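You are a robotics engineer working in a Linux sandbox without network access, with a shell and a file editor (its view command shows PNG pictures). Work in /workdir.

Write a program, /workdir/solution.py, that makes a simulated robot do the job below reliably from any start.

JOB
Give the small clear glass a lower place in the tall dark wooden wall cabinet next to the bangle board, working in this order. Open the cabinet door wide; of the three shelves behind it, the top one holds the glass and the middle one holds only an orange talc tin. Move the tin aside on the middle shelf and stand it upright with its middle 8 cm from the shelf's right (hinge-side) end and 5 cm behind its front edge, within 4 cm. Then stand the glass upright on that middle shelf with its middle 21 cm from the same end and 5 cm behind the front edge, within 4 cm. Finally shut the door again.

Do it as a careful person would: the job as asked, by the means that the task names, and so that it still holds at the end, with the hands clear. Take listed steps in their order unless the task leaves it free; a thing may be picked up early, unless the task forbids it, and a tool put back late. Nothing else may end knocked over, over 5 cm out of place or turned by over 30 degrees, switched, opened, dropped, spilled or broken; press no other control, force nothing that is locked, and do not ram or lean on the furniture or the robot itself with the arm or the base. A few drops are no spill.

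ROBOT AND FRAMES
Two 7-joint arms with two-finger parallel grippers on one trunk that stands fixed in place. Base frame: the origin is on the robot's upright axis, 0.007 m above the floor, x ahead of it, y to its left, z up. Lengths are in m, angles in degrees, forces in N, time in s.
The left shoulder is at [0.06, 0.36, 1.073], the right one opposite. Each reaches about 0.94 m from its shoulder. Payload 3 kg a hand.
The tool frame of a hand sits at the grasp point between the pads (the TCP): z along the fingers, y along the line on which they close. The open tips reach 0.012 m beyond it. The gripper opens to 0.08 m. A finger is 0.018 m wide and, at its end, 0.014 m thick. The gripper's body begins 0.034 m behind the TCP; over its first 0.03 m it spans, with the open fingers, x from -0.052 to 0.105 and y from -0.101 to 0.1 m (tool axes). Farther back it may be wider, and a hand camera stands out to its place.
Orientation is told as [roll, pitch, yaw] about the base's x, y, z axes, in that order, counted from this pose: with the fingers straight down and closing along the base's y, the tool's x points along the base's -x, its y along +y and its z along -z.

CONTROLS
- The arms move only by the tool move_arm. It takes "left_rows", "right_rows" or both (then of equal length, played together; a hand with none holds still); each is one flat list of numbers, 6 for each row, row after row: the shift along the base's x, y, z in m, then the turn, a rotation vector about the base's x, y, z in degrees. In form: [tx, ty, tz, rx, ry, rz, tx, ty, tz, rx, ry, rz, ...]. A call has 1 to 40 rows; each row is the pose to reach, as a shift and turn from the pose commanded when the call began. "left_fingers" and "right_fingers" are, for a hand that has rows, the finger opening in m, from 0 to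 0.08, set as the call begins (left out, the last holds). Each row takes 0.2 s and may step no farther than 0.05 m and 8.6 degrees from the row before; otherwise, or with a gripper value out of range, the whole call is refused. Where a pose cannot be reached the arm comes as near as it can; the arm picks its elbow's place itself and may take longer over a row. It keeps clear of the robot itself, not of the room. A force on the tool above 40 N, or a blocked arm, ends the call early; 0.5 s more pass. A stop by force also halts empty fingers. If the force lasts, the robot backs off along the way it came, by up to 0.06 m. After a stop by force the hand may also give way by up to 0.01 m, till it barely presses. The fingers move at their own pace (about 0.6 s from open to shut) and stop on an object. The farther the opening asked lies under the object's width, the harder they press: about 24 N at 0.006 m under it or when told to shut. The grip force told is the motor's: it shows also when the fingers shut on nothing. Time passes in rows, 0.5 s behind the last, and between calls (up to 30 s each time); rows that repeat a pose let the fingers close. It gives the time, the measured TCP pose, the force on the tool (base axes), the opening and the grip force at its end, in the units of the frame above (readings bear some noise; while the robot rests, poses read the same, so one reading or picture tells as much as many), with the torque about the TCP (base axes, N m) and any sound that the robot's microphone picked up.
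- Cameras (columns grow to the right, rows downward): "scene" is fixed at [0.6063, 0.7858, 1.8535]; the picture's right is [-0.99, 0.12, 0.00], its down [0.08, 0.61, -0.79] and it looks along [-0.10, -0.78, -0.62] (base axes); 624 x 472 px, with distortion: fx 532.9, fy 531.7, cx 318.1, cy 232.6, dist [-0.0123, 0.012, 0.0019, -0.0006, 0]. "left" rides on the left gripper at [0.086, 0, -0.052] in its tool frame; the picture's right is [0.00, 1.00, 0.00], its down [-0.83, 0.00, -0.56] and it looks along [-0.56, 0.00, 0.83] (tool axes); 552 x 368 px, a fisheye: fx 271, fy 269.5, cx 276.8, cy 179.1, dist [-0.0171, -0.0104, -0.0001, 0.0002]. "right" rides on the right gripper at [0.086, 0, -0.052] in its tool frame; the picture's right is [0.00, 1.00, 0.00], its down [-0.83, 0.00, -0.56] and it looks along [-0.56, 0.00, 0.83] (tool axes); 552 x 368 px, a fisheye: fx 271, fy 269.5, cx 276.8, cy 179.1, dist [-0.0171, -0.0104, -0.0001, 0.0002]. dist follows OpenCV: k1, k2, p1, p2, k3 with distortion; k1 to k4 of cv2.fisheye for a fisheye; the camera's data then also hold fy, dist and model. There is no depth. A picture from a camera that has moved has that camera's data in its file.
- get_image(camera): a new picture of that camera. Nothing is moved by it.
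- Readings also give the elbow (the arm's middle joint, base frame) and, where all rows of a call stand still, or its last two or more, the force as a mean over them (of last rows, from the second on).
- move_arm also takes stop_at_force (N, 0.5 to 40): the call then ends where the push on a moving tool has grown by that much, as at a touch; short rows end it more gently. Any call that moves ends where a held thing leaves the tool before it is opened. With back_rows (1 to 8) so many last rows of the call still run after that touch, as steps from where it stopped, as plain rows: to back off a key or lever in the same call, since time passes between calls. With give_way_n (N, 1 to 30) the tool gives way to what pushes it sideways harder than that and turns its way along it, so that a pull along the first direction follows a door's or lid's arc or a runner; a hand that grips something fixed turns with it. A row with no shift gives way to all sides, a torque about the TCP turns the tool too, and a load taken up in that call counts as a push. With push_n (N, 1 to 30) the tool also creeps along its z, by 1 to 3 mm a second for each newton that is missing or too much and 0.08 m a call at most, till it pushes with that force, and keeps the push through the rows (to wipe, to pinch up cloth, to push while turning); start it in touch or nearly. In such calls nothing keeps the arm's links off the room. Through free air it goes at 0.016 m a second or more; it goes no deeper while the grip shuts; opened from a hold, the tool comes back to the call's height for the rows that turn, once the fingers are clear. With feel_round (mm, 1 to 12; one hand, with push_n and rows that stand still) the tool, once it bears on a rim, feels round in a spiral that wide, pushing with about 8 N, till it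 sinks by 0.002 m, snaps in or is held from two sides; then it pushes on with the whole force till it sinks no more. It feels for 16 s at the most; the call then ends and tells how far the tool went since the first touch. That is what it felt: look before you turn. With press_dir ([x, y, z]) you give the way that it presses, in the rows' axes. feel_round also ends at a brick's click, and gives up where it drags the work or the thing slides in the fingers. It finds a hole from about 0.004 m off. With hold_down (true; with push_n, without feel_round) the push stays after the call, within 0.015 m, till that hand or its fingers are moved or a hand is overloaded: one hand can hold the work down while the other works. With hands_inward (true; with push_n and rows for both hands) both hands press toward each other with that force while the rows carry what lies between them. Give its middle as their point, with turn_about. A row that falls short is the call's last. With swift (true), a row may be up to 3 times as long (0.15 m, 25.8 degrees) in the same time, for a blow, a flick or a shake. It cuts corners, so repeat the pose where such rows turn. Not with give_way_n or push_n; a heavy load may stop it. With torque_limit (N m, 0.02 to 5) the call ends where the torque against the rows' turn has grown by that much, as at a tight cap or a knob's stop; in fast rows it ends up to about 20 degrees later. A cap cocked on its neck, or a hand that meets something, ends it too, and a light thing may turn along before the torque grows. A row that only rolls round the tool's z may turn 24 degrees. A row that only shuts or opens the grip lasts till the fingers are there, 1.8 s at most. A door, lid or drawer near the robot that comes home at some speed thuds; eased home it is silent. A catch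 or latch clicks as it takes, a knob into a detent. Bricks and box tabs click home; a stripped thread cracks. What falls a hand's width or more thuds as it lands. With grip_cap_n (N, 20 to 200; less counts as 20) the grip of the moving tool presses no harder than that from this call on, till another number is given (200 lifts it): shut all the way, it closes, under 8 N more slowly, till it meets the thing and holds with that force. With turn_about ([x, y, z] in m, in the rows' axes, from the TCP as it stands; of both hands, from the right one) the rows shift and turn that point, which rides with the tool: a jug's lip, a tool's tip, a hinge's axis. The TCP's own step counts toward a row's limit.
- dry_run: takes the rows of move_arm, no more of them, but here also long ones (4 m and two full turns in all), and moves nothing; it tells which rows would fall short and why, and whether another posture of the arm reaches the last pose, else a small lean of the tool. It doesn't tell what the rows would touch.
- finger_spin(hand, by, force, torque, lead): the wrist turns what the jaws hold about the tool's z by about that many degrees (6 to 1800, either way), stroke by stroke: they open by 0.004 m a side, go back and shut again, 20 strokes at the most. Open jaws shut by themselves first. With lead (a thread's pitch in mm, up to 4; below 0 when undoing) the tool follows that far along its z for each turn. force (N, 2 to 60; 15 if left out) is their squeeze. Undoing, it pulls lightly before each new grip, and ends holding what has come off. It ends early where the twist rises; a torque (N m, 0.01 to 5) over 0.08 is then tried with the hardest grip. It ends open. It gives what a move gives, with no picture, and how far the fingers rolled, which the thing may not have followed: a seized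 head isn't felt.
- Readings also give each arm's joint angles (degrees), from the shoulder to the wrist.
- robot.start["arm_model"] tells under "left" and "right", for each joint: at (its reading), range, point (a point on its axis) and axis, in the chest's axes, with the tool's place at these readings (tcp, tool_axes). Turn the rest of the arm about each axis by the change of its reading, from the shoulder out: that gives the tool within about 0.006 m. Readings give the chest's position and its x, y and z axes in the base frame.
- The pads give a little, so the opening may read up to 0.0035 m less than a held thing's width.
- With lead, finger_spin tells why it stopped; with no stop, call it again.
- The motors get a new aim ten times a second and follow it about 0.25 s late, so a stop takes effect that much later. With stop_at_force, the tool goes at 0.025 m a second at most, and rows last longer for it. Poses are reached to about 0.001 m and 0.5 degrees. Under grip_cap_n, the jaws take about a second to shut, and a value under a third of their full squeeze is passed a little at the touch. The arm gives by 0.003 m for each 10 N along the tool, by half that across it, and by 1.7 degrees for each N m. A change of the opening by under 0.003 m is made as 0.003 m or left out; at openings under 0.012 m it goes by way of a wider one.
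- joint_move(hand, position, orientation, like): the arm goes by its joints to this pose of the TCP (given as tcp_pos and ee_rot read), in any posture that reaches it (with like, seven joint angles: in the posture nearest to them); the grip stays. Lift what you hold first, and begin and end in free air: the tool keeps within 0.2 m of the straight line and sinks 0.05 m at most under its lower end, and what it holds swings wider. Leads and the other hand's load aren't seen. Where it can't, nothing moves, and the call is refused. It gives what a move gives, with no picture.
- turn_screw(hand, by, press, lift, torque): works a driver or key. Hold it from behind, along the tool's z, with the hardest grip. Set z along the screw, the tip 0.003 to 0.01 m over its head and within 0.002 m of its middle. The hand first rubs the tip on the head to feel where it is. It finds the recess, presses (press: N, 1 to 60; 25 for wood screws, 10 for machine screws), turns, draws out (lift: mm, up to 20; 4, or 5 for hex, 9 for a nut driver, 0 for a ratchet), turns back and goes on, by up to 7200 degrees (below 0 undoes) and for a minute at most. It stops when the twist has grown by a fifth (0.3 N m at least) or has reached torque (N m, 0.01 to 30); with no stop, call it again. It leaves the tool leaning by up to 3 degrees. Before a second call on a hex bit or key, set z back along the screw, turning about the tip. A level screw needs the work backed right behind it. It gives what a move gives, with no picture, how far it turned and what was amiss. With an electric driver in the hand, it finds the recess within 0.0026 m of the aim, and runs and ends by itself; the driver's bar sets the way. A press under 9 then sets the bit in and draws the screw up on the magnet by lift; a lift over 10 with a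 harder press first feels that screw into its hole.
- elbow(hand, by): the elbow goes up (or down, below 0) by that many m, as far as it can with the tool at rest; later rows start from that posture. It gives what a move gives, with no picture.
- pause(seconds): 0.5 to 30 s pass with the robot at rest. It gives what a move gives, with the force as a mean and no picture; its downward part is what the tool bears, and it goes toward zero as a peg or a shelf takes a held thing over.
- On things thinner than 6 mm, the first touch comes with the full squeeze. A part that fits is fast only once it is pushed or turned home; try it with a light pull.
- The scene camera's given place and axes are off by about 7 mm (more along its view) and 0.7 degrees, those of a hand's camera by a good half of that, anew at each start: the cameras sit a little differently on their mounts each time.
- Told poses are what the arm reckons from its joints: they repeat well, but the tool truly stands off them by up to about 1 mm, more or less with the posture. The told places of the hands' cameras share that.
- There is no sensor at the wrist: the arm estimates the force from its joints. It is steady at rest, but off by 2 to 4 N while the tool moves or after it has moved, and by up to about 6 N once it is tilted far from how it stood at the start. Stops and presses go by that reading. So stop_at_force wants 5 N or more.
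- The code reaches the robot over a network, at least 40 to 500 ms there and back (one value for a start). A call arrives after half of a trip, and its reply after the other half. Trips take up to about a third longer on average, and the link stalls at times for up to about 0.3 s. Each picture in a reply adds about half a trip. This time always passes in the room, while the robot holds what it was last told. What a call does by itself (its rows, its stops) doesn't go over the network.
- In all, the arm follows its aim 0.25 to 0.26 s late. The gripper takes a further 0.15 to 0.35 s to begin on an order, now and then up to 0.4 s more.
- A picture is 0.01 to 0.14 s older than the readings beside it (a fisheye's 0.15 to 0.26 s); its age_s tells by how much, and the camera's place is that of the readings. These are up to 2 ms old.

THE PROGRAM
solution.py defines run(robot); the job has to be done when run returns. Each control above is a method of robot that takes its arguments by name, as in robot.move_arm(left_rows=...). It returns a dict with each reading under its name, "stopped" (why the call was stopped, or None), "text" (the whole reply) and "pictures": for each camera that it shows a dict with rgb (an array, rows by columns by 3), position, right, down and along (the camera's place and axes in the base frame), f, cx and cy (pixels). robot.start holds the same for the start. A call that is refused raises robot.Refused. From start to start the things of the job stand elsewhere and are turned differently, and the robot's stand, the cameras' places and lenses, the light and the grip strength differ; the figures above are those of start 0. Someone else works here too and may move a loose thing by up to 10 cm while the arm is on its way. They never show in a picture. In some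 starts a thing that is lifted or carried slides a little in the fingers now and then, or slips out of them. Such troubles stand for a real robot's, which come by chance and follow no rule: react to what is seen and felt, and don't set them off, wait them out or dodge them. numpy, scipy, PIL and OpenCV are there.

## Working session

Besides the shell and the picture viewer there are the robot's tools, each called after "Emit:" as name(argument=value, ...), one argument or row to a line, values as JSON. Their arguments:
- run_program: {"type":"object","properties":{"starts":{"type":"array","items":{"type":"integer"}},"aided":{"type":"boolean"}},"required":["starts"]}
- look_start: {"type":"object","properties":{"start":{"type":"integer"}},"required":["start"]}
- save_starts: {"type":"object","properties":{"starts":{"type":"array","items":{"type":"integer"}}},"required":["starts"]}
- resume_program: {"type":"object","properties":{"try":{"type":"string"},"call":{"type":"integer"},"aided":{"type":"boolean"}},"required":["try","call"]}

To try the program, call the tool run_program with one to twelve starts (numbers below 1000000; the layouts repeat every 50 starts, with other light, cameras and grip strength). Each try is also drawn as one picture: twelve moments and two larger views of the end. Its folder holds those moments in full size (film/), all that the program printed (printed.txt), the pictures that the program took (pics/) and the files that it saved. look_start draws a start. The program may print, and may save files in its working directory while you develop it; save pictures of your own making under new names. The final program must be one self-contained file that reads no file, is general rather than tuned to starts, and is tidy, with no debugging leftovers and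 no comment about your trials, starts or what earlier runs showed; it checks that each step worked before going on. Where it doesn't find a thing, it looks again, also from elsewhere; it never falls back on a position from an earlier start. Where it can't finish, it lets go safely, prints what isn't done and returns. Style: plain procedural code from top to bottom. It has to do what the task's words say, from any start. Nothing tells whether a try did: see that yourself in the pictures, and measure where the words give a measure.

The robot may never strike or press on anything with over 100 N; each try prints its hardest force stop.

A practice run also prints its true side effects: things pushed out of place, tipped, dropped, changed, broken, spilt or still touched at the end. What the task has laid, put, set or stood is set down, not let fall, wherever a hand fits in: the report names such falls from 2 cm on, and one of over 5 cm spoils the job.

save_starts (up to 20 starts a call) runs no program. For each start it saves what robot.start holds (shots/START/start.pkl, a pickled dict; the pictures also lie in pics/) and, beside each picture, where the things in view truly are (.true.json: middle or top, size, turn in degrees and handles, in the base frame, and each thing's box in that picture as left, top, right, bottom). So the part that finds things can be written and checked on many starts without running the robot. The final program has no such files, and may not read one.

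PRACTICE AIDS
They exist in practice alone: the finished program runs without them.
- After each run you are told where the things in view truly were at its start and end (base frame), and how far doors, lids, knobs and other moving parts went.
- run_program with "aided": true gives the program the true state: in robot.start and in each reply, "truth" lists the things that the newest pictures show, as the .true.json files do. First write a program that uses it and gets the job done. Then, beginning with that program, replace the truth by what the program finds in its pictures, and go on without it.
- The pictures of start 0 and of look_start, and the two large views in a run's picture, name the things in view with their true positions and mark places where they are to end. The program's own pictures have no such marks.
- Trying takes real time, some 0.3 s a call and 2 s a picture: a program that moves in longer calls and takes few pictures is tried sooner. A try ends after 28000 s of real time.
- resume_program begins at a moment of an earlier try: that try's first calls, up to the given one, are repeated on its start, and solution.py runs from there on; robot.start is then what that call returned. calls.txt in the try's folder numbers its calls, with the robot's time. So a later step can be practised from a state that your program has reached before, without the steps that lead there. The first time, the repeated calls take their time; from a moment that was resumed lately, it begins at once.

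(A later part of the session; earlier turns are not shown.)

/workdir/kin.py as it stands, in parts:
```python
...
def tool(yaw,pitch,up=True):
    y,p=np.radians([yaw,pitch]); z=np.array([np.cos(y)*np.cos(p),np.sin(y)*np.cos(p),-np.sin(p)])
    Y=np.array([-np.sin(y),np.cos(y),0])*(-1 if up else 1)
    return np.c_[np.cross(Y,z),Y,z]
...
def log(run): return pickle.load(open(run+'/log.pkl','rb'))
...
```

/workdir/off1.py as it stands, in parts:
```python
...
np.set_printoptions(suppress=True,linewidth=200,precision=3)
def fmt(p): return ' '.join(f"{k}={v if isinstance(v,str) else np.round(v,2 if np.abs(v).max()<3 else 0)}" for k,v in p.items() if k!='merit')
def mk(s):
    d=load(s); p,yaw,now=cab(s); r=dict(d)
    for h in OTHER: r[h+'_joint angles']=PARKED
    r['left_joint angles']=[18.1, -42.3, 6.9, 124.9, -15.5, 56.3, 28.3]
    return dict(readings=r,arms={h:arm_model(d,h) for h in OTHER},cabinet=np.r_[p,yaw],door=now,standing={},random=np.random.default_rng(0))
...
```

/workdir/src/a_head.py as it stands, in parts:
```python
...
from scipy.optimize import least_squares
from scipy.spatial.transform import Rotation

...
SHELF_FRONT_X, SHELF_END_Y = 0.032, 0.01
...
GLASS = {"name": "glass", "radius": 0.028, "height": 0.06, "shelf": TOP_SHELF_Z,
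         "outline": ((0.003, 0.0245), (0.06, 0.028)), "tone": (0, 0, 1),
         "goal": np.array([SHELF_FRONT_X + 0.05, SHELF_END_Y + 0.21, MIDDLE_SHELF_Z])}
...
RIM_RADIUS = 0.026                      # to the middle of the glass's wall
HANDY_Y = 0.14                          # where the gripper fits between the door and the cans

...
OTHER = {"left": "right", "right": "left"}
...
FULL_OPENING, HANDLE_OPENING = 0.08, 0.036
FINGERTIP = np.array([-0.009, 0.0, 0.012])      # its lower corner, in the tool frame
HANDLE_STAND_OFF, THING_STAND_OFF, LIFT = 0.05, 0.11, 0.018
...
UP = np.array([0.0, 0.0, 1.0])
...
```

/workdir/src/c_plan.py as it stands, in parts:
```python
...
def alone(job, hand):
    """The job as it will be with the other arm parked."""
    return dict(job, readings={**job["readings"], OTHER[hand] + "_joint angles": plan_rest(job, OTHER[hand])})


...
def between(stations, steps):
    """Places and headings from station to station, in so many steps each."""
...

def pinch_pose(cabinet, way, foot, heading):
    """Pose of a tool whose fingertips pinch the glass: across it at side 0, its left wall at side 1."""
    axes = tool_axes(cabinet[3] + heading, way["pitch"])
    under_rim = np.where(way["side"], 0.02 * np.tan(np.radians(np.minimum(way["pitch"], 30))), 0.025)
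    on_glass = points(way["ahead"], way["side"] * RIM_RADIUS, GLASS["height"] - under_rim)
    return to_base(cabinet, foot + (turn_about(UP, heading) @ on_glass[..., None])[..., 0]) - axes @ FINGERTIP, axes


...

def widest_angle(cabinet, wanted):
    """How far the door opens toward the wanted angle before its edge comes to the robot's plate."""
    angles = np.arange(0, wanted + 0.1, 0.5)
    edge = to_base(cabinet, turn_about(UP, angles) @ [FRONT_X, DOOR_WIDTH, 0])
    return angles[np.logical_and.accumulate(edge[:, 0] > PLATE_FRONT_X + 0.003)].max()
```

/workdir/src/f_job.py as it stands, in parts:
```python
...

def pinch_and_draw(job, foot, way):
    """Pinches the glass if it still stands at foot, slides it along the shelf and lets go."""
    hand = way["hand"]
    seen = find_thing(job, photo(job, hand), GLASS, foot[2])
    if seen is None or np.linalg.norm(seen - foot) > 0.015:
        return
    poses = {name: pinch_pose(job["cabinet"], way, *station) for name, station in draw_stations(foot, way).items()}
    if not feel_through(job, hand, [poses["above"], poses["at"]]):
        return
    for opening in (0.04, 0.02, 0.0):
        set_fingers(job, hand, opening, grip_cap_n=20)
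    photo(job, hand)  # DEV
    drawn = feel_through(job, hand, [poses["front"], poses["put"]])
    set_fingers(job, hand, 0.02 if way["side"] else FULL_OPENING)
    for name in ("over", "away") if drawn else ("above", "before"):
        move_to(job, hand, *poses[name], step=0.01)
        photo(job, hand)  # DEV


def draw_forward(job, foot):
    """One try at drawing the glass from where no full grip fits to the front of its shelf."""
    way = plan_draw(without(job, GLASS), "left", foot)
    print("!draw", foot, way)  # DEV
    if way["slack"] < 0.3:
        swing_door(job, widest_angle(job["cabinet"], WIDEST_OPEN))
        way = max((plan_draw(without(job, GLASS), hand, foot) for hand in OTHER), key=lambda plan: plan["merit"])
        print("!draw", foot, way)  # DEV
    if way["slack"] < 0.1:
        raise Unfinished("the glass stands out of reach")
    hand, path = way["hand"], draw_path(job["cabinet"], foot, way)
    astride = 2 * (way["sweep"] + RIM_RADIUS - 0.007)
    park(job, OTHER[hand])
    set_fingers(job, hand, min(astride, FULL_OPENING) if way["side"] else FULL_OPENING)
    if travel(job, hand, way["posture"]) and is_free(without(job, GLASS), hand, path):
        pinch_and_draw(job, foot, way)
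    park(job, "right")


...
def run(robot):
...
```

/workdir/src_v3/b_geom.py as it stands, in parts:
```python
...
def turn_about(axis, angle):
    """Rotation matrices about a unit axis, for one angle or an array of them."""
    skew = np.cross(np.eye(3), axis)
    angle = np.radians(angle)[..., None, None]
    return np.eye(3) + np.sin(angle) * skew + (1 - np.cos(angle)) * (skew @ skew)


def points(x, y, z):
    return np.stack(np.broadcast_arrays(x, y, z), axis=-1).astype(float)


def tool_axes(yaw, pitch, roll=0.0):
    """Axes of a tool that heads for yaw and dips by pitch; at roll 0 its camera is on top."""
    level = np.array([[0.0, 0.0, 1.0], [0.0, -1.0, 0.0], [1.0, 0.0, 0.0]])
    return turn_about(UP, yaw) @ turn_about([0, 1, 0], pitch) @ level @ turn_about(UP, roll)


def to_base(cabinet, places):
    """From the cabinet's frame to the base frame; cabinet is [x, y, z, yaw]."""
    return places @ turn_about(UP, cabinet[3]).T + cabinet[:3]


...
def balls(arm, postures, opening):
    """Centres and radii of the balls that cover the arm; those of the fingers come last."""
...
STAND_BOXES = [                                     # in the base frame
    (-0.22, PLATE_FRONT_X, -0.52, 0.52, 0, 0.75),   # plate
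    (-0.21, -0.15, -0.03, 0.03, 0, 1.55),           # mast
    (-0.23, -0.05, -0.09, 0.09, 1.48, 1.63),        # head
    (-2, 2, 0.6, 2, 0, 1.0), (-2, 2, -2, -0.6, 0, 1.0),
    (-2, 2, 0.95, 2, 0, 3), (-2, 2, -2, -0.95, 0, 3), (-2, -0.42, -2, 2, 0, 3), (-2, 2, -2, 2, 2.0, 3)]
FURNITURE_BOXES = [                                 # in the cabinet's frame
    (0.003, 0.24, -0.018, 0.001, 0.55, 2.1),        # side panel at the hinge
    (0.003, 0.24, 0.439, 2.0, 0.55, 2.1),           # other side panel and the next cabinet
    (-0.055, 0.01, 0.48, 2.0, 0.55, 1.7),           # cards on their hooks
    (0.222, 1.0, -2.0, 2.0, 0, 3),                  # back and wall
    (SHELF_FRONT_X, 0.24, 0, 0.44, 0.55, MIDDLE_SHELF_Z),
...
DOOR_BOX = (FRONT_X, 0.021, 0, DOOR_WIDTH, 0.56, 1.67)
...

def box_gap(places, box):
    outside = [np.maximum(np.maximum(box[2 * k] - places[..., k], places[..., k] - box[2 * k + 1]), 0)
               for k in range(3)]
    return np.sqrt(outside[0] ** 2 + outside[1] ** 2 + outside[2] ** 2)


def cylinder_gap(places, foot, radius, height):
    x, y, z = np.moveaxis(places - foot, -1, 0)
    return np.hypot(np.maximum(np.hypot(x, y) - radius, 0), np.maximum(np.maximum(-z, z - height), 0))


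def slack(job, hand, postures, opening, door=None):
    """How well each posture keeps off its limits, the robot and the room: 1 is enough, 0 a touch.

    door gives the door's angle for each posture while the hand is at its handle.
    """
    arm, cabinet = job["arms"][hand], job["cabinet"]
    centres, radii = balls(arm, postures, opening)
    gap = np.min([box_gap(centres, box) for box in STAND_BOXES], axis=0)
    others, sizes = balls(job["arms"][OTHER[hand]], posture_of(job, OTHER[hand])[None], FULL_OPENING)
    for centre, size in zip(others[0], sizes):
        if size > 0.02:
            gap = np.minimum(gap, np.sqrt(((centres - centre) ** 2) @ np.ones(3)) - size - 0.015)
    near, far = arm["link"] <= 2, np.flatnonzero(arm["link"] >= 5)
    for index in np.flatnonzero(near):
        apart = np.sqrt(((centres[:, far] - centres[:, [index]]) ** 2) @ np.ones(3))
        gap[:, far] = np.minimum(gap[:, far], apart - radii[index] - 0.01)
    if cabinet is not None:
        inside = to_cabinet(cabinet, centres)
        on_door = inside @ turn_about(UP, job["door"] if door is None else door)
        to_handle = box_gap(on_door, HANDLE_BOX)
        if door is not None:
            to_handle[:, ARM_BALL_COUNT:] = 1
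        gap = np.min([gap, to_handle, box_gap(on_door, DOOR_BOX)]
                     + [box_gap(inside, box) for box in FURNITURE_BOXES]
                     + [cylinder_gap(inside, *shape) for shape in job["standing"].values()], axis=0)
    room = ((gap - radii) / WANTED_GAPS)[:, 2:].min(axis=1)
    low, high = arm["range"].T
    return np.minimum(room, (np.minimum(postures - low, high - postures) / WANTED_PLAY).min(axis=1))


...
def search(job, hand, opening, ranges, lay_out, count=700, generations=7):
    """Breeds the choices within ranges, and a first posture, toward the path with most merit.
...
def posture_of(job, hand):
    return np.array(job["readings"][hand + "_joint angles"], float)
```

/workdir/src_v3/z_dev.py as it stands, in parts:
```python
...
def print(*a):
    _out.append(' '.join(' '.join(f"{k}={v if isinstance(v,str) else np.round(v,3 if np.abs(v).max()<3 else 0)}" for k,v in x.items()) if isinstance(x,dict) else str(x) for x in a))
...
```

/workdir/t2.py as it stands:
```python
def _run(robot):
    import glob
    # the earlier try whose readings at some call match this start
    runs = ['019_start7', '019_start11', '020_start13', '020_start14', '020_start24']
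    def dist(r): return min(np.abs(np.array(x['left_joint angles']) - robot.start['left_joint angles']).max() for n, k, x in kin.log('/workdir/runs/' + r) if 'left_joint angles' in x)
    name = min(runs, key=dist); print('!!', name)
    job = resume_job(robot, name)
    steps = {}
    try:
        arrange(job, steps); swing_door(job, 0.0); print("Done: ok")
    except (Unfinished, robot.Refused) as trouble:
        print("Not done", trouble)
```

```bash
cd /workdir && cp src/c_plan.py c_plan_straight.py && python - <<'E'
p='src/c_plan.py'; s=open(p).read()
a=s.index('def pinch_pose'); b=s.index('def widest_angle')
new='''def pinch_pose(cabinet, way, spot, heading):
    """Pose of a tool whose fingertips, over that spot of the shelf, are low enough to pinch the glass."""
    axes = tool_axes(cabinet[3] + heading, way["pitch"])
    by_wall = np.abs(way["aside"]) > ACROSS
    under_rim = np.where(by_wall, 0.02 * np.tan(np.radians(np.minimum(way["pitch"], 30))), 0.025)
    return to_base(cabinet, spot + points(0, 0, GLASS["height"] - under_rim)) - axes @ FINGERTIP, axes


def draw_stations(foot, way):
    """The stations of a draw: each a spot under the fingertips and a heading of the tool.

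    The gripper goes in and out on a straight lane through the gap between the door and the cans.
    """
    def on_lane(x):
        return points(x, way["lane y"] + (x - SHELF_FRONT_X) * np.tan(np.radians(way["lane"])), foot[2])

    def beside(place, heading, aside):
        return place + (turn_about(UP, heading) @ points(way["ahead"], aside, 0)[..., None])[..., 0]

    pinched = np.sign(way["aside"]) * RIM_RADIUS * (np.abs(way["aside"]) > ACROSS)
    at, put = beside(foot, way["take"], way["aside"]), beside(points(way["x"], way["y"], foot[2]), way["put"], pinched)
    bend, lift = on_lane(way["x"] + way["bend"] * (at[..., 0] - way["x"])), LIFT * UP
    return {"before": (on_lane(-0.03) + lift, way["lane"]), "in": (bend + lift, way["lane"]),
            "above": (at + lift, way["take"]), "at": (at, way["take"]), "back": (bend, way["lane"]),
            "front": (on_lane(put[..., 0]), way["lane"] + way["early"] * (way["put"] - way["lane"])),
            "put": (put, way["put"]), "over": (put + lift, way["put"]),
            "away": (put + lift - 0.09 * turn_about(UP, way["away"])[..., 0], way["away"])}


def draw_path(cabinet, foot, way):
    return pinch_pose(cabinet, way, *between(draw_stations(foot, way), (10, 4, 1, 4, 4, 6, 1, 5)))


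def plan_draw(job, hand, foot):
    """How a hand draws the glass toward HANDY_Y at the front, pinching it across or by one of its walls."""
    ranges = {"lane": (-26, -6), "lane y": (0.114, 0.128), "bend": (0.2, 1), "take": (-30, 20), "early": (0, 1),
              "put": (-20, 20), "x": (0.06, 0.07), "y": (0.07, 0.16), "away": (-30, 0)}
    pinches = [{"aside": (-ACROSS, ACROSS), "pitch": (3, 35), "ahead": (0, 0.009)},
               {"aside": (0.017, 0.06), "pitch": (16, 45), "ahead": (0.004, 0.009)},
               {"aside": (-0.06, -0.017), "pitch": (16, 45), "ahead": (0.004, 0.009)}]

    def lay_out(way):
        shallow = (np.abs(way["aside"]) > ACROSS) * np.maximum(30 - way["pitch"], 0) / 6
        firmness = 150 * way["ahead"] - 30 * np.abs(way["aside"]) - shallow
        return draw_path(job["cabinet"], foot, way), firmness - 60 * np.abs(way["y"] - HANDY_Y)

    plans = [search(alone(job, hand), hand, FULL_OPENING, ranges | pinch, lay_out, generations=12) for pinch in pinches]
    return max(plans, key=lambda plan: plan["merit"])


'''
open(p,'w').write(s[:a]+new+s[b:])
p='src/a_head.py'; s=open(p).read()
s=s.replace('''HANDY_Y = 0.14 ''','''ACROSS = 0.008                          # how far off the glass's middle the open fingers still span it
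HANDY_Y = 0.13 ''')
open(p,'w').write(s)
E
cat > map5.py <<'E'
import sys
from off1 import *
for s,p,cx in eval(sys.argv[1]):
    job=mk(s); c=job['cabinet']
    job['standing']['c1']=(np.array([cx,.246,1.32]),.024,.17);job['standing']['c2']=(np.array([cx,.32,1.32]),.024,.17)
    for hand,door in (('left',95),('left',108),('right',108)):
        t=time.time(); job['door']=widest_angle(c,door); b=plan_draw(job,hand,np.r_[p,1.32]); print(s,p,door,fmt(b),round(time.time()-t),flush=True)
E
export OMP_NUM_THREADS=1 OPENBLAS_NUM_THREADS=1
sed -i 's/np.round(v,2 if/np.round(v,3 if/' off1.py
python map5.py "[(26,(.147,.143),.065),(13,(.115,.08),.064)]" > m5a.txt & python map5.py "[(31,(.143,.164),.072),(24,(.076,.044),.06)]" > m5b.txt; wait; cat m5a.txt m5b.txt; python - <<'E'
import kin
L=kin.log('runs/034_start31')
print([t for n,k,r in L for t in r.get('truth') or [] if t['name']=='body spray can'][0])
E
```

```text
26 (0.147, 0.143) 95 lane=-12.0 lane y=0.122 bend=1.0 take=14.0 early=0.052 put=-4.0 x=0.061 y=0.128 away=-15.0 aside=-0.008 pitch=23.0 ahead=0.009 hand=left posture=[   3.   -9.   20.  108.  -39.   18. -135.] slack=0.425 39
26 (0.147, 0.143) 108 lane=-13.0 lane y=0.122 bend=0.974 take=14.0 early=0.333 put=-3.0 x=0.062 y=0.13 away=-7.0 aside=-0.008 pitch=22.0 ahead=0.005 hand=left posture=[  42.   -8.  -17.  108.  -49.   19. -129.] slack=0.431 40
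26 (0.147, 0.143) 108 lane=-12.0 lane y=0.122 bend=0.208 take=15.0 early=0.712 put=16.0 x=0.061 y=0.13 away=-8.0 aside=0.0 pitch=3.0 ahead=0.009 hand=right posture=[ -73.  -44.   88.   89.  -34.   27. -102.] slack=-2.0 16
13 (0.115, 0.08) 95 lane=-6.0 lane y=0.128 bend=0.2 take=-20.0 early=0.0 put=3.0 x=0.063 y=0.13 away=-20.0 aside=0.003 pitch=3.0 ahead=0.009 hand=left posture=[-78. -35.  93.  92. -47.   0. -99.] slack=-2.0 16
13 (0.115, 0.08) 108 lane=-8.0 lane y=0.125 bend=0.2 take=-23.0 early=0.976 put=-13.0 x=0.064 y=0.13 away=-21.0 aside=0.0 pitch=3.0 ahead=0.008 hand=left posture=[ 98.  28. -81.  89. -65.   1. -87.] slack=-2.0 16
13 (0.115, 0.08) 108 lane=-13.0 lane y=0.122 bend=0.202 take=-20.0 early=0.014 put=0.404 x=0.06 y=0.13 away=-16.0 aside=0.007 pitch=14.0 ahead=0.001 hand=right posture=[ 118.   39. -109.  106.  -25.   26. -115.] slack=0.641 42
31 (0.143, 0.164) 95 lane=-7.0 lane y=0.128 bend=0.2 take=20.0 early=0.43 put=-11.0 x=0.06 y=0.13 away=-22.0 aside=0.001 pitch=3.0 ahead=0.0 hand=left posture=[ 87.   7. -53.  94. -94.  28. -78.] slack=-1.5 22
31 (0.143, 0.164) 108 lane=-26.0 lane y=0.122 bend=0.302 take=-14.0 early=0.314 put=-17.0 x=0.07 y=0.134 away=-24.0 aside=-0.06 pitch=16.0 ahead=0.004 hand=left posture=[-109.   -3.  139.   99.  -39.    7. -138.] slack=-0.195 26
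31 (0.143, 0.164) 108 lane=-19.0 lane y=0.12 bend=0.345 take=6.0 early=0.08 put=-20.0 x=0.065 y=0.136 away=-23.0 aside=-0.046 pitch=28.0 ahead=0.007 hand=right posture=[ -81.  -62.   68.   88.   40.   52. -158.] slack=0.811 34
24 (0.076, 0.044) 95 lane=-14.0 lane y=0.121 bend=0.285 take=-17.0 early=0.071 put=12.0 x=0.063 y=0.125 away=-20.0 aside=0.059 pitch=29.0 ahead=0.006 hand=left posture=[   4.    0.   35.   94.  -37.   33. -136.] slack=0.512 27
24 (0.076, 0.044) 108 lane=-12.0 lane y=0.119 bend=0.778 take=-28.0 early=0.0 put=17.0 x=0.062 y=0.135 away=-14.0 aside=0.045 pitch=29.0 ahead=0.008 hand=left posture=[  40.    1.   -0.   92.  -39.   35. -134.] slack=0.589 27
24 (0.076, 0.044) 108 lane=-13.0 lane y=0.12 bend=0.369 take=-17.0 early=0.064 put=7.0 x=0.06 y=0.121 away=-22.0 aside=0.057 pitch=28.0 ahead=0.008 hand=right posture=[ -61.  -45.   68.  100.   12.   43. -146.] slack=0.564 26
{'name': 'body spray can', 'centre': [0.76, 0.135, 1.398], 'size': [0.048, 0.048, 0.17], 'yaw': -90.0, 'tilt': 0, 'foot_top_z': [1.313, 1.483]}
```

```bash
cd /workdir && export OMP_NUM_THREADS=1 OPENBLAS_NUM_THREADS=1; cat > pr.py <<'E'
from off1 import *
import cProfile,pstats
job=mk(26); cx=.065
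job['standing']['c1']=(np.array([cx,.246,1.32]),.024,.17);job['standing']['c2']=(np.array([cx,.32,1.32]),.024,.17); job['door']=95
cProfile.run("b=plan_draw(job,'left',np.array([.147,.143,1.32]))",'/tmp/p'); print(fmt(b))
pstats.Stats('/tmp/p').sort_stats('tottime').print_stats(12)
E
python pr.py | cut -c1-200
```

```text
lane=-12.0 lane y=0.122 bend=1.0 take=14.0 early=0.052 put=-4.0 x=0.061 y=0.128 away=-15.0 aside=-0.008 pitch=23.0 ahead=0.009 hand=left posture=[   3.   -9.   20.  108.  -39.   18. -135.] slack=0.425
Mon Jan  4 13:37:53 2027    /tmp/p

         6298323 function calls in 41.121 seconds

   Ordered by: internal time
   List reduced from 159 to 12 due to restriction <12>

   ncalls  tottime  percall  cumtime  percall filename:lineno(function)
     1299   17.855    0.014   31.323    0.024 <string>:214(slack)
    25980    6.417    0.000    6.417    0.000 <string>:203(box_gap)
    11256    2.481    0.000    2.481    0.000 {built-in method numpy._core._multiarray_umath.c_einsum}
     6927    2.437    0.000    6.615    0.001 <string>:117(link_frames)
    51339    1.796    0.000    3.939    0.000 <string>:89(turn_about)
     2598    1.727    0.001    1.777    0.001 <string>:209(cylinder_gap)
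    15306    1.303    0.000    1.303    0.000 {method 'reduce' of 'numpy.ufunc' objects}
     1332    0.854    0.001    9.314    0.007 <string>:153(inverse)
     2598    0.690    0.000    3.434    0.001 <string>:169(balls)
```

```bash
cd /workdir && export OMP_NUM_THREADS=1 OPENBLAS_NUM_THREADS=1; cat > sub.py <<'E'
def sub(p,*pairs):
    s=open(p).read()
    for a,b in pairs:
        assert s.count(a)==1,(p,a,s.count(a))
        s=s.replace(a,b)
    open(p,'w').write(s)
E
python - <<'E'
from sub import sub
sub('src/a_head.py',('from scipy.spatial.transform','from scipy.spatial.distance import cdist\nfrom scipy.spatial.transform'))
sub('src/b_geom.py',
('''def box_gap(places, box):
    outside = [np.maximum(np.maximum(box[2 * k] - places[..., k], places[..., k] - box[2 * k + 1]), 0)
               for k in range(3)]
    return np.sqrt(outside[0] ** 2 + outside[1] ** 2 + outside[2] ** 2)
''','''def box_gap(places, *boxes):
    """The distance of each place from the nearest of the boxes."""
    parts = np.ascontiguousarray(np.moveaxis(places, -1, 0), np.float32)
    squares = [sum((part - part.clip(low, high)) ** 2 for part, low, high in zip(parts, box[::2], box[1::2]))
               for box in boxes]
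    return np.sqrt(np.min(squares, axis=0))
'''),
('''    return np.hypot(np.maximum(np.hypot(x, y) - radius, 0), np.maximum(np.maximum(-z, z - height), 0))
''','''    return np.sqrt(np.maximum(np.sqrt(x ** 2 + y ** 2) - radius, 0) ** 2 + (z - z.clip(0, height)) ** 2)
'''),
('''    gap = np.min([box_gap(centres, box) for box in STAND_BOXES], axis=0)
    others, sizes = balls(job["arms"][OTHER[hand]], posture_of(job, OTHER[hand])[None], FULL_OPENING)
    for centre, size in zip(others[0], sizes):
        if size > 0.02:
            gap = np.minimum(gap, np.sqrt(((centres - centre) ** 2) @ np.ones(3)) - size - 0.015)
''','''    others, sizes = balls(job["arms"][OTHER[hand]], posture_of(job, OTHER[hand])[None], FULL_OPENING)
    gap = box_gap(centres, *STAND_BOXES)
    for centre, size in zip(others[0, sizes > 0.02], sizes[sizes > 0.02]):
        gap = np.minimum(gap, cdist([centre], centres.reshape(-1, 3)).reshape(gap.shape) - size - 0.015)
'''),
('''        gap = np.min([gap, to_handle, box_gap(on_door, DOOR_BOX)]
                     + [box_gap(inside, box) for box in FURNITURE_BOXES]
''','''        gap = np.min([gap, to_handle, box_gap(on_door, DOOR_BOX), box_gap(inside, *FURNITURE_BOXES)]
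'''))
E
python pr.py | cut -c1-170
```

```text
lane=-12.0 lane y=0.122 bend=1.0 take=14.0 early=0.052 put=-4.0 x=0.061 y=0.128 away=-15.0 aside=-0.008 pitch=23.0 ahead=0.009 hand=left posture=[   3.   -9.   20.  108. 
Mon Jan  4 13:38:37 2027    /tmp/p

         7207636 function calls in 34.481 seconds

   Ordered by: internal time
   List reduced from 175 to 12 due to restriction <12>

   ncalls  tottime  percall  cumtime  percall filename:lineno(function)
   109440    8.622    0.000    8.622    0.000 {method 'reshape' of 'numpy.ndarray' objects}
    54558    4.397    0.000    4.397    0.000 {built-in method scipy.spatial._distance_pybind.cdist_euclidean}
     1299    3.886    0.003   24.553    0.019 <string>:217(slack)
    11256    2.548    0.000    2.548    0.000 {built-in method numpy._core._multiarray_umath.c_einsum}
     6927    2.493    0.000    6.697    0.001 <string>:118(link_frames)
    51339    1.846    0.000    4.015    0.000 <string>:90(turn_about)
     2598    0.899    0.000    0.974    0.000 <string>:212(cylinder_gap)
     1332    0.821    0.001    9.429    0.007 <string>:154(inverse)
    19203    0.770    0.000    0.770    0.000 {method 'reduce' of 'numpy.ufunc' objects}
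     2598    0.691    0.000    3.423    0.001 <string>:170(balls)
```

```bash
cd /workdir && export OMP_NUM_THREADS=1 OPENBLAS_NUM_THREADS=1; python - <<'E'
from sub import sub
sub('src/b_geom.py',
('''    gap = box_gap(centres, *STAND_BOXES)
    for centre, size in zip(others[0, sizes > 0.02], sizes[sizes > 0.02]):
        gap = np.minimum(gap, cdist([centre], centres.reshape(-1, 3)).reshape(gap.shape) - size - 0.015)
''','''    to_other = cdist(others[0, sizes > 0.02], centres.reshape(-1, 3)) - sizes[sizes > 0.02, None]
    gap = np.minimum(box_gap(centres, *STAND_BOXES), to_other.min(axis=0).reshape(len(centres), -1) - 0.015)
'''))
E
python pr.py | cut -c1-170 | head -16
cat > map6.py <<'E'
import sys,pickle
from off1 import *
import kin
for s in map(int,sys.argv[1:]):
    job=mk(s); c=job['cabinet']; rg=np.random.default_rng(s); cx=rg.uniform(.056,.073)
    job['standing']['c1']=(np.array([cx,.246,1.32]),.024,.17);job['standing']['c2']=(np.array([cx,.32,1.32]),.024,.17)
    for a in (rg.uniform(-90,-45),rg.uniform(-45,0),rg.uniform(0,50)):
        r=rg.uniform(.06,.1); foot=np.array([cx+r*np.cos(np.radians(a)),.139+r*np.sin(np.radians(a)),1.32]); w=to_base(c,foot+.03*UP)
        dist=[np.linalg.norm(w-[.06,y,1.073]) for y in (.36,-.36)]; row=[]
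        for hand,door in (('left',95),('right',108)):
            job['door']=widest_angle(c,door); b=plan_draw(job,hand,foot)
            row.append('%s %4.1f a%3d p%2d t%3d y%2d'%(hand[0],b['slack'],b['aside']*1e3,b['pitch'],b['take'],b['y']*100+.5))
            if b['slack']>.3: break
        print('%2d'%s,'%3d'%a,foot[:2],'d %.3f %.3f'%tuple(dist),'OK ' if b['slack']>.2 else 'NO ',*row,flush=True)
E
(python map6.py $(seq 0 2 39) > m6a.txt &  python map6.py $(seq 1 2 39) > m6b.txt; wait) 
```

```text
lane=-12.0 lane y=0.122 bend=1.0 take=14.0 early=0.052 put=-4.0 x=0.061 y=0.128 away=-15.0 aside=-0.008 pitch=23.0 ahead=0.009 hand=left posture=[   3.   -9.   20.  108. 
Mon Jan  4 13:39:14 2027    /tmp/p

         6573724 function calls in 26.455 seconds

   Ordered by: internal time
   List reduced from 175 to 12 due to restriction <12>

   ncalls  tottime  percall  cumtime  percall filename:lineno(function)
     1299    4.304    0.003    4.304    0.003 {built-in method scipy.spatial._distance_pybind.cdist_euclidean}
     1299    3.679    0.003   16.713    0.013 <string>:217(slack)
    11256    2.484    0.000    2.484    0.000 {built-in method numpy._core._multiarray_umath.c_einsum}
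     6927    2.441    0.000    6.558    0.001 <string>:118(link_frames)
    51339    1.814    0.000    3.912    0.000 <string>:90(turn_about)
    20502    1.725    0.000    1.725    0.000 {method 'reduce' of 'numpy.ufunc' objects}
     2598    0.902    0.000    0.976    0.000 <string>:212(cylinder_gap)
Still running in the background as job /tmp/bash_jobs.1000/0520e4a329d7 (pid 6170).
```

```bash
cd /workdir && cat m6a.txt m6b.txt > m6.txt; grep -c OK m6.txt; grep NO m6.txt | sort -k2,2n; python - <<'E'
import re,numpy as np
R=[]
for l in open('/workdir/m6.txt'):
    m=re.search(r'd (\S+) (\S+) (OK|NO)',l); R.append((min(float(m[1]),float(m[2])),m[3]=='OK',int(l.split()[1]),' r ' in l))
R=np.array(R)
for lo,hi in ((0,.85),(.85,.875),(.875,.893),(.893,.91),(.91,.93),(.93,2)):
    k=(R[:,0]>=lo)&(R[:,0]<hi); print(lo,hi,k.sum(),R[k,1].sum(),'right',(R[k,1]*R[k,3]).sum())
E
```

```text
98
39 -65 [0.099 0.063] d 0.979 0.905 NO  l -2.0 a  0 p 3 t  0 y13 r -0.9 a  8 p 3 t-26 y13
 0 -43 [0.137 0.073] d 0.959 0.915 NO  l -2.0 a  0 p 3 t-25 y13 r -0.9 a  6 p 3 t-12 y13
39 -38 [0.136 0.081] d 1.001 0.944 NO  l -2.0 a  0 p 3 t-14 y13 r -2.0 a  0 p 3 t -9 y13
25 -35 [0.114 0.1  ] d 0.974 0.924 NO  l -2.0 a -2 p 3 t -4 y13 r -0.3 a  0 p 7 t -8 y13
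 5 -21 [0.14  0.111] d 0.975 0.933 NO  l -2.0 a  0 p 3 t 10 y13 r -0.1 a -7 p 8 t  0 y13
 9 -17 [0.163 0.109] d 0.966 0.966 NO  l -2.0 a  0 p 3 t  0 y13 r -2.0 a  0 p 3 t  1 y13
14 -13 [0.15 0.12] d 0.956 0.936 NO  l -2.0 a  0 p 3 t  5 y13 r -0.0 a -7 p 9 t  5 y13
 2  -8 [0.149 0.126] d 0.941 0.941 NO  l -0.7 a  3 p 4 t  1 y14 r -2.0 a  0 p 3 t 11 y13
36  -4 [0.139 0.132] d 0.949 0.946 NO  l -2.0 a  0 p 3 t 20 y13 r -2.0 a  0 p 3 t  6 y13
 4  -1 [0.147 0.138] d 0.940 0.932 NO  l -2.0 a  0 p 3 t 19 y13 r -1.6 a -3 p 3 t 10 y13
 0   0 [0.151 0.14 ] d 0.947 0.954 NO  l -2.0 a  0 p 5 t 20 y13 r -2.0 a  0 p 3 t  9 y13
 4   4 [0.164 0.145] d 0.953 0.950 NO  l -2.0 a  0 p 4 t 19 y13 r -2.0 a  0 p 3 t 13 y13
12   8 [0.146 0.153] d 0.964 0.944 NO  l -2.0 a  0 p 3 t 16 y13 r -2.0 a  0 p 3 t 18 y13
 5  14 [0.144 0.158] d 0.961 0.955 NO  l -2.0 a  0 p 3 t 20 y13 r -2.0 a  0 p 3 t 20 y13
39  15 [0.128 0.156] d 0.962 0.960 NO  l -2.0 a  0 p 3 t -4 y13 r -2.0 a  0 p 3 t 20 y13
32  16 [0.154 0.166] d 0.944 0.934 NO  l -2.0 a  0 p 3 t 18 y13 r -1.0 a -8 p 9 t 20 y12
25  18 [0.153 0.17 ] d 0.982 0.985 NO  l -2.0 a  0 p 3 t -1 y13 r -2.0 a  0 p 3 t -2 y13
36  20 [0.135 0.167] d 0.936 0.959 NO  l -2.0 a -1 p 3 t 19 y13 r -2.0 a  0 p 3 t  6 y13
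 9  38 [0.144 0.198] d 0.917 0.983 NO  l -2.0 a  0 p 3 t 19 y13 r -2.0 a  0 p 3 t  8 y13
14  43 [0.136 0.201] d 0.913 0.955 NO  l -2.0 a -1 p 3 t 20 y13 r -2.0 a  0 p 3 t 19 y13
 1  47 [0.128 0.208] d 0.817 0.970 NO  l -0.9 a-60 p24 t 20 y13 r -2.0 a -4 p 3 t 20 y13
35  47 [0.115 0.196] d 0.868 1.112 NO  l -0.0 a-60 p22 t 19 y13 r -2.0 a  0 p 8 t -4 y13
0 0.85 35 34.0 right 8.0
0.85 0.875 33 32.0 right 10.0
0.875 0.893 14 14.0 right 4.0
0.893 0.91 12 11.0 right 8.0
0.91 0.93 11 7.0 right 4.0
0.93 2 15 0.0 right 0.0
```

```bash
cd /workdir && python - <<'E'
from sub import sub
sub('src/a_head.py',('HANDY_Y = 0.13  ','HANDY_Y = 0.135 '))
sub('src/c_plan.py',('''firmness - 60 * np.abs(way["y"] - HANDY_Y)''','''firmness - 60 * (way["x"] + np.abs(way["y"] - HANDY_Y))'''))
sub('src/f_job.py',
('''np.linalg.norm(seen - foot) > 0.015''','''np.linalg.norm(seen - foot) > 0.025'''),
('''[poses["above"], poses["at"]]''','''[poses[name] for name in ("in", "above", "at")]'''),
('''[poses["front"], poses["put"]]''','''[poses[name] for name in ("back", "front", "put")]'''),
('''0.02 if way["side"] else FULL_OPENING''','''0.02 if abs(way["aside"]) > ACROSS else FULL_OPENING'''),
('''("above", "before")''','''("above", "in", "before")'''),
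('''    astride = 2 * (way["sweep"] + RIM_RADIUS - 0.007)
''',''),
('''min(astride, FULL_OPENING) if way["side"] else FULL_OPENING''','''pinch_opening(abs(way["aside"]))'''),
('''def pinch_and_draw''','''def pinch_opening(aside):
    """The opening that spans the glass from that far off its middle, or else puts one finger into it."""
    astride = 2 * max(aside - 0.007, GLASS["radius"] + 0.006 - aside)
    return min(astride, FULL_OPENING) if aside > ACROSS else FULL_OPENING


def pinch_and_draw'''))
E
sed -i "s/'020_start24'\]/'020_start24', '034_start26', '034_start31']/" t2.py; sh tb.sh t2.py; for s in 26 31; do grep -B6 '^!carry glass \[0.14' runs/034_start$s/dev.txt | cut -c1-80 | head -3; done
```

```text
   187 join l 260.1 [0.617, 0.134, 1.3003] [ -78   38  123  126 -116   65  -84] 
   188 join l 261.5 [0.5814, 0.1256, 1.4851] [ -83   34  136  108  -98   62 -104
   190 picture 30 [('c tin', [0.771, 0.038, 1.014], 0), ('glass', [0.834, 0.094,
   175 join l 243.9 [0.6217, 0.0135, 1.3038] [ -54   23  106  112 -108   64  -79
   176 join l 245.2 [0.5869, -0.0027, 1.4762] [-64  17 120  94 -92  59 -99] F [0
   178 picture 28 [('c tin', [0.775, -0.097, 1.005], 0), ('glass', [0.836, -0.01
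```

Emit:
resume_program(
  try="034_start26",
  call=188,
  aided=true,
)

```text
start 26: the program ran to its end; ended at 491 s after 143 calls; force stops 0; side effects: none; picture: runs/035_start26/film.png
truly, at the start (base frame, m): dark cabinet door middle [0.616, 0.151, 1.114], turned to 21.8 degrees (shut 0.0, open 110.0); talc tin middle [0.758, 0.167, 1.014], turned -88.0 degrees; blending glass middle [0.751, 0.086, 1.351], turned -88.0 degrees; bangle middle [0.877, -0.479, 1.277], turned -88.0 degrees; bangle middle [0.912, -0.477, 1.277], turned -88.0 degrees; bangle middle [0.9, -0.198, 1.277], turned -88.0 degrees; earring card middle [0.92, -0.477, 1.129], turned -88.0 degrees; earring card middle [0.908, -0.197, 1.129], turned -88.0 degrees; glass cleaner trigger middle [0.856, -0.51, 1.032], turned to -0.0 degrees (shut 0.0, open 20.0); bangle middle [0.918, -0.617, 1.277], turned -88.0 degrees; turntable switch middle [0.597, -0.28, 0.877], slid to -0.0 (shut 0.0, open 0.002); turntable plate middle [0.705, -0.276, 0.891], turned to -0.0 degrees (shut 0.0, open 360.0)
truly, at the end (base frame, m): dark cabinet door middle [0.698, 0.165, 1.114], turned to -0.0 degrees (shut 0.0, open 110.0); earring card middle [0.661, 0.503, 1.514], turned -88.0 degrees; necklace card middle [0.661, 0.503, 1.244], turned -88.0 degrees
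truly, parts that move: dark cabinet door turns from 0 (shut) to 110 (open) degrees: 21.8 at the start, -0 to 95.6 on the way, -0 at the end; glass cleaner trigger turns from 0 (shut) to 20 (open) degrees: -0 at the start, -0 to -0 on the way, -0 at the end; turntable switch slides from 0 (shut) to 2 (open) mm: -0 at the start, -0 to -0 on the way, -0 at the end; turntable plate turns from 0 (shut) to 360 (open) degrees: -0 at the start, -0 to -0 on the way, -0 at the end
!! 034_start26
Done: ok
```

Emit:
resume_program(
  try="034_start31",
  call=176,
  aided=true,
)

```text
start 31: the program ran to its end; ended at 698 s after 246 calls; force stops 1, the hardest at 40 N; side effects: none; picture: runs/036_start31/film.png
truly, at the start (base frame, m): dark cabinet door middle [0.628, 0.022, 1.105], turned to 20.1 degrees (shut 0.0, open 110.0); talc tin middle [0.785, 0.031, 1.005], turned 101.0 degrees; blending glass middle [0.766, -0.046, 1.343], turned -88.0 degrees; earring card middle [0.672, 0.371, 1.505], turned -88.0 degrees
truly, at the end (base frame, m): dark cabinet door middle [0.705, 0.033, 1.105], turned to -0.0 degrees (shut 0.0, open 110.0); earring card middle [0.672, 0.371, 1.505], turned -88.0 degrees; necklace card middle [0.672, 0.371, 1.235], turned -88.0 degrees; talc tin middle [0.771, -0.049, 1.768], turned -87.0 degrees; talc tin middle [0.767, -0.113, 1.768], turned -88.0 degrees
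truly, parts that move: dark cabinet door turns from 0 (shut) to 110 (open) degrees: 20.1 at the start, -0 to 107.6 on the way, -0 at the end; turntable switch slides from 0 (shut) to 2 (open) mm: -0 at the start, -0 to -0 on the way, -0 at the end; turntable plate turns from 0 (shut) to 360 (open) degrees: -0 at the start, -0 to -0 on the way, -0 at the end
!! 034_start31
Done: ok
```

Emit:
resume_program(
  try="020_start13",
  call=214,
  aided=true,
)

```text
start 13: the program ran to its end; ended at 660 s after 225 calls; force stops 0; side effects: none; picture: runs/037_start13/film.png
truly, at the start (base frame, m): dark cabinet door middle [0.638, -0.024, 1.107], turned to 20.6 degrees (shut 0.0, open 110.0); talc tin middle [0.776, -0.032, 1.008], turned -97.0 degrees; dark cabinet middle shelf top [0.83, -0.039, 0.945], turned -97.0 degrees; blending glass middle [0.756, -0.111, 1.345], turned -97.0 degrees; necklace card middle [0.735, 0.315, 1.238], turned -97.0 degrees; hair clip card middle [0.756, 0.494, 1.238], turned -97.0 degrees; earring card middle [0.735, 0.315, 1.508], turned -97.0 degrees; necklace card middle [0.756, 0.494, 1.508], turned -97.0 degrees; body spray can middle [0.778, 0.069, 1.4], turned -98.0 degrees; necklace card middle [0.757, 0.697, 1.378], turned -97.0 degrees; necklace card middle [0.765, 0.695, 1.234], turned -97.0 degrees; necklace card middle [0.735, 0.315, 0.938], turned -97.0 degrees; body spray can middle [0.77, -0.004, 1.4], turned -94.0 degrees
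truly, at the end (base frame, m): dark cabinet door middle [0.716, -0.025, 1.107], turned to -0.0 degrees (shut 0.0, open 110.0); earring card middle [0.735, 0.315, 1.508], turned -97.0 degrees; necklace card middle [0.735, 0.315, 1.238], turned -97.0 degrees; talc tin middle [0.777, -0.051, 1.77], turned -97.0 degrees; talc tin middle [0.77, -0.115, 1.77], turned -96.0 degrees; talc tin middle [0.835, -0.058, 1.77], turned -101.0 degrees; talc tin middle [0.757, -0.178, 1.77], turned -96.0 degrees
truly, parts that move: dark cabinet door turns from 0 (shut) to 110 (open) degrees: 20.6 at the start, -0 to 107.6 on the way, -0 at the end; turntable switch slides from 0 (shut) to 2 (open) mm: -0 at the start, -0 to -0 on the way, -0 at the end; turntable plate turns from 0 (shut) to 360 (open) degrees: -0 at the start, -0 to -0 on the way, -0 at the end
!! 020_start13
Done: ok
```

Emit:
resume_program(
  try="020_start24",
  call=191,
  aided=true,
)

```text
start 24: the program ran to its end; ended at 589 s after 156 calls; force stops 0; side effects: none; picture: runs/038_start24/film.png
truly, at the start (base frame, m): dark cabinet door middle [0.625, 0.023, 1.113], turned to 10.4 degrees (shut 0.0, open 110.0); necklace card middle [0.66, 0.362, 1.243], turned -93.0 degrees; hair clip card middle [0.67, 0.542, 1.243], turned -93.0 degrees; earring card middle [0.66, 0.362, 1.513], turned -93.0 degrees; necklace card middle [0.66, 0.362, 0.943], turned -93.0 degrees; necklace card middle [0.657, 0.745, 1.383], turned -93.0 degrees; necklace card middle [0.665, 0.744, 1.239], turned -93.0 degrees
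truly, at the end (base frame, m): dark cabinet door middle [0.665, 0.022, 1.113], turned to -0.0 degrees (shut 0.0, open 110.0); earring card middle [0.66, 0.362, 1.513], turned -93.0 degrees; necklace card middle [0.66, 0.362, 1.243], turned -93.0 degrees; talc tin middle [0.716, -0.128, 1.775], turned -92.0 degrees
truly, parts that move: dark cabinet door turns from 0 (shut) to 110 (open) degrees: 10.4 at the start, -0 to 95.2 on the way, -0 at the end; turntable switch slides from 0 (shut) to 2 (open) mm: -0 at the start, -0 to -0 on the way, -0 at the end; turntable plate turns from 0 (shut) to 360 (open) degrees: -0 at the start, -0 to -0 on the way, -0 at the end
!! 020_start24
Done: ok
```

Emit:
resume_program(
  try="019_start7",
  call=170,
  aided=true,
)

```text
start 7: the program ran to its end; ended at 496 s after 154 calls; force stops 0; side effects: none; picture: runs/039_start7/film.png
truly, at the start (base frame, m): dark cabinet door middle [0.671, 0.11, 1.111], turned to 9.6 degrees (shut 0.0, open 110.0); talc tin middle [0.764, 0.109, 1.011], turned -91.0 degrees; blending glass middle [0.753, 0.03, 1.349], turned -91.0 degrees
truly, at the end (base frame, m): dark cabinet door middle [0.708, 0.111, 1.111], turned to -0.0 degrees (shut 0.0, open 110.0); earring card middle [0.689, 0.45, 1.511], turned -91.0 degrees; soap box middle [0.762, 0.17, 1.716], turned -89.0 degrees; necklace card middle [0.689, 0.45, 1.241], turned -91.0 degrees; talc tin middle [0.771, 0.091, 1.774], turned -91.0 degrees; talc tin middle [0.771, 0.026, 1.774], turned -90.0 degrees; talc tin middle [0.765, -0.037, 1.774], turned -90.0 degrees
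truly, parts that move: dark cabinet door turns from 0 (shut) to 110 (open) degrees: 9.6 at the start, -0 to 95.5 on the way, -0 at the end; turntable switch slides from 0 (shut) to 2 (open) mm: -0 at the start, -0 to -0 on the way, -0 at the end; turntable plate turns from 0 (shut) to 360 (open) degrees: -0 at the start, -0 to -0 on the way, -0 at the end
!! 019_start7
Done: ok
```

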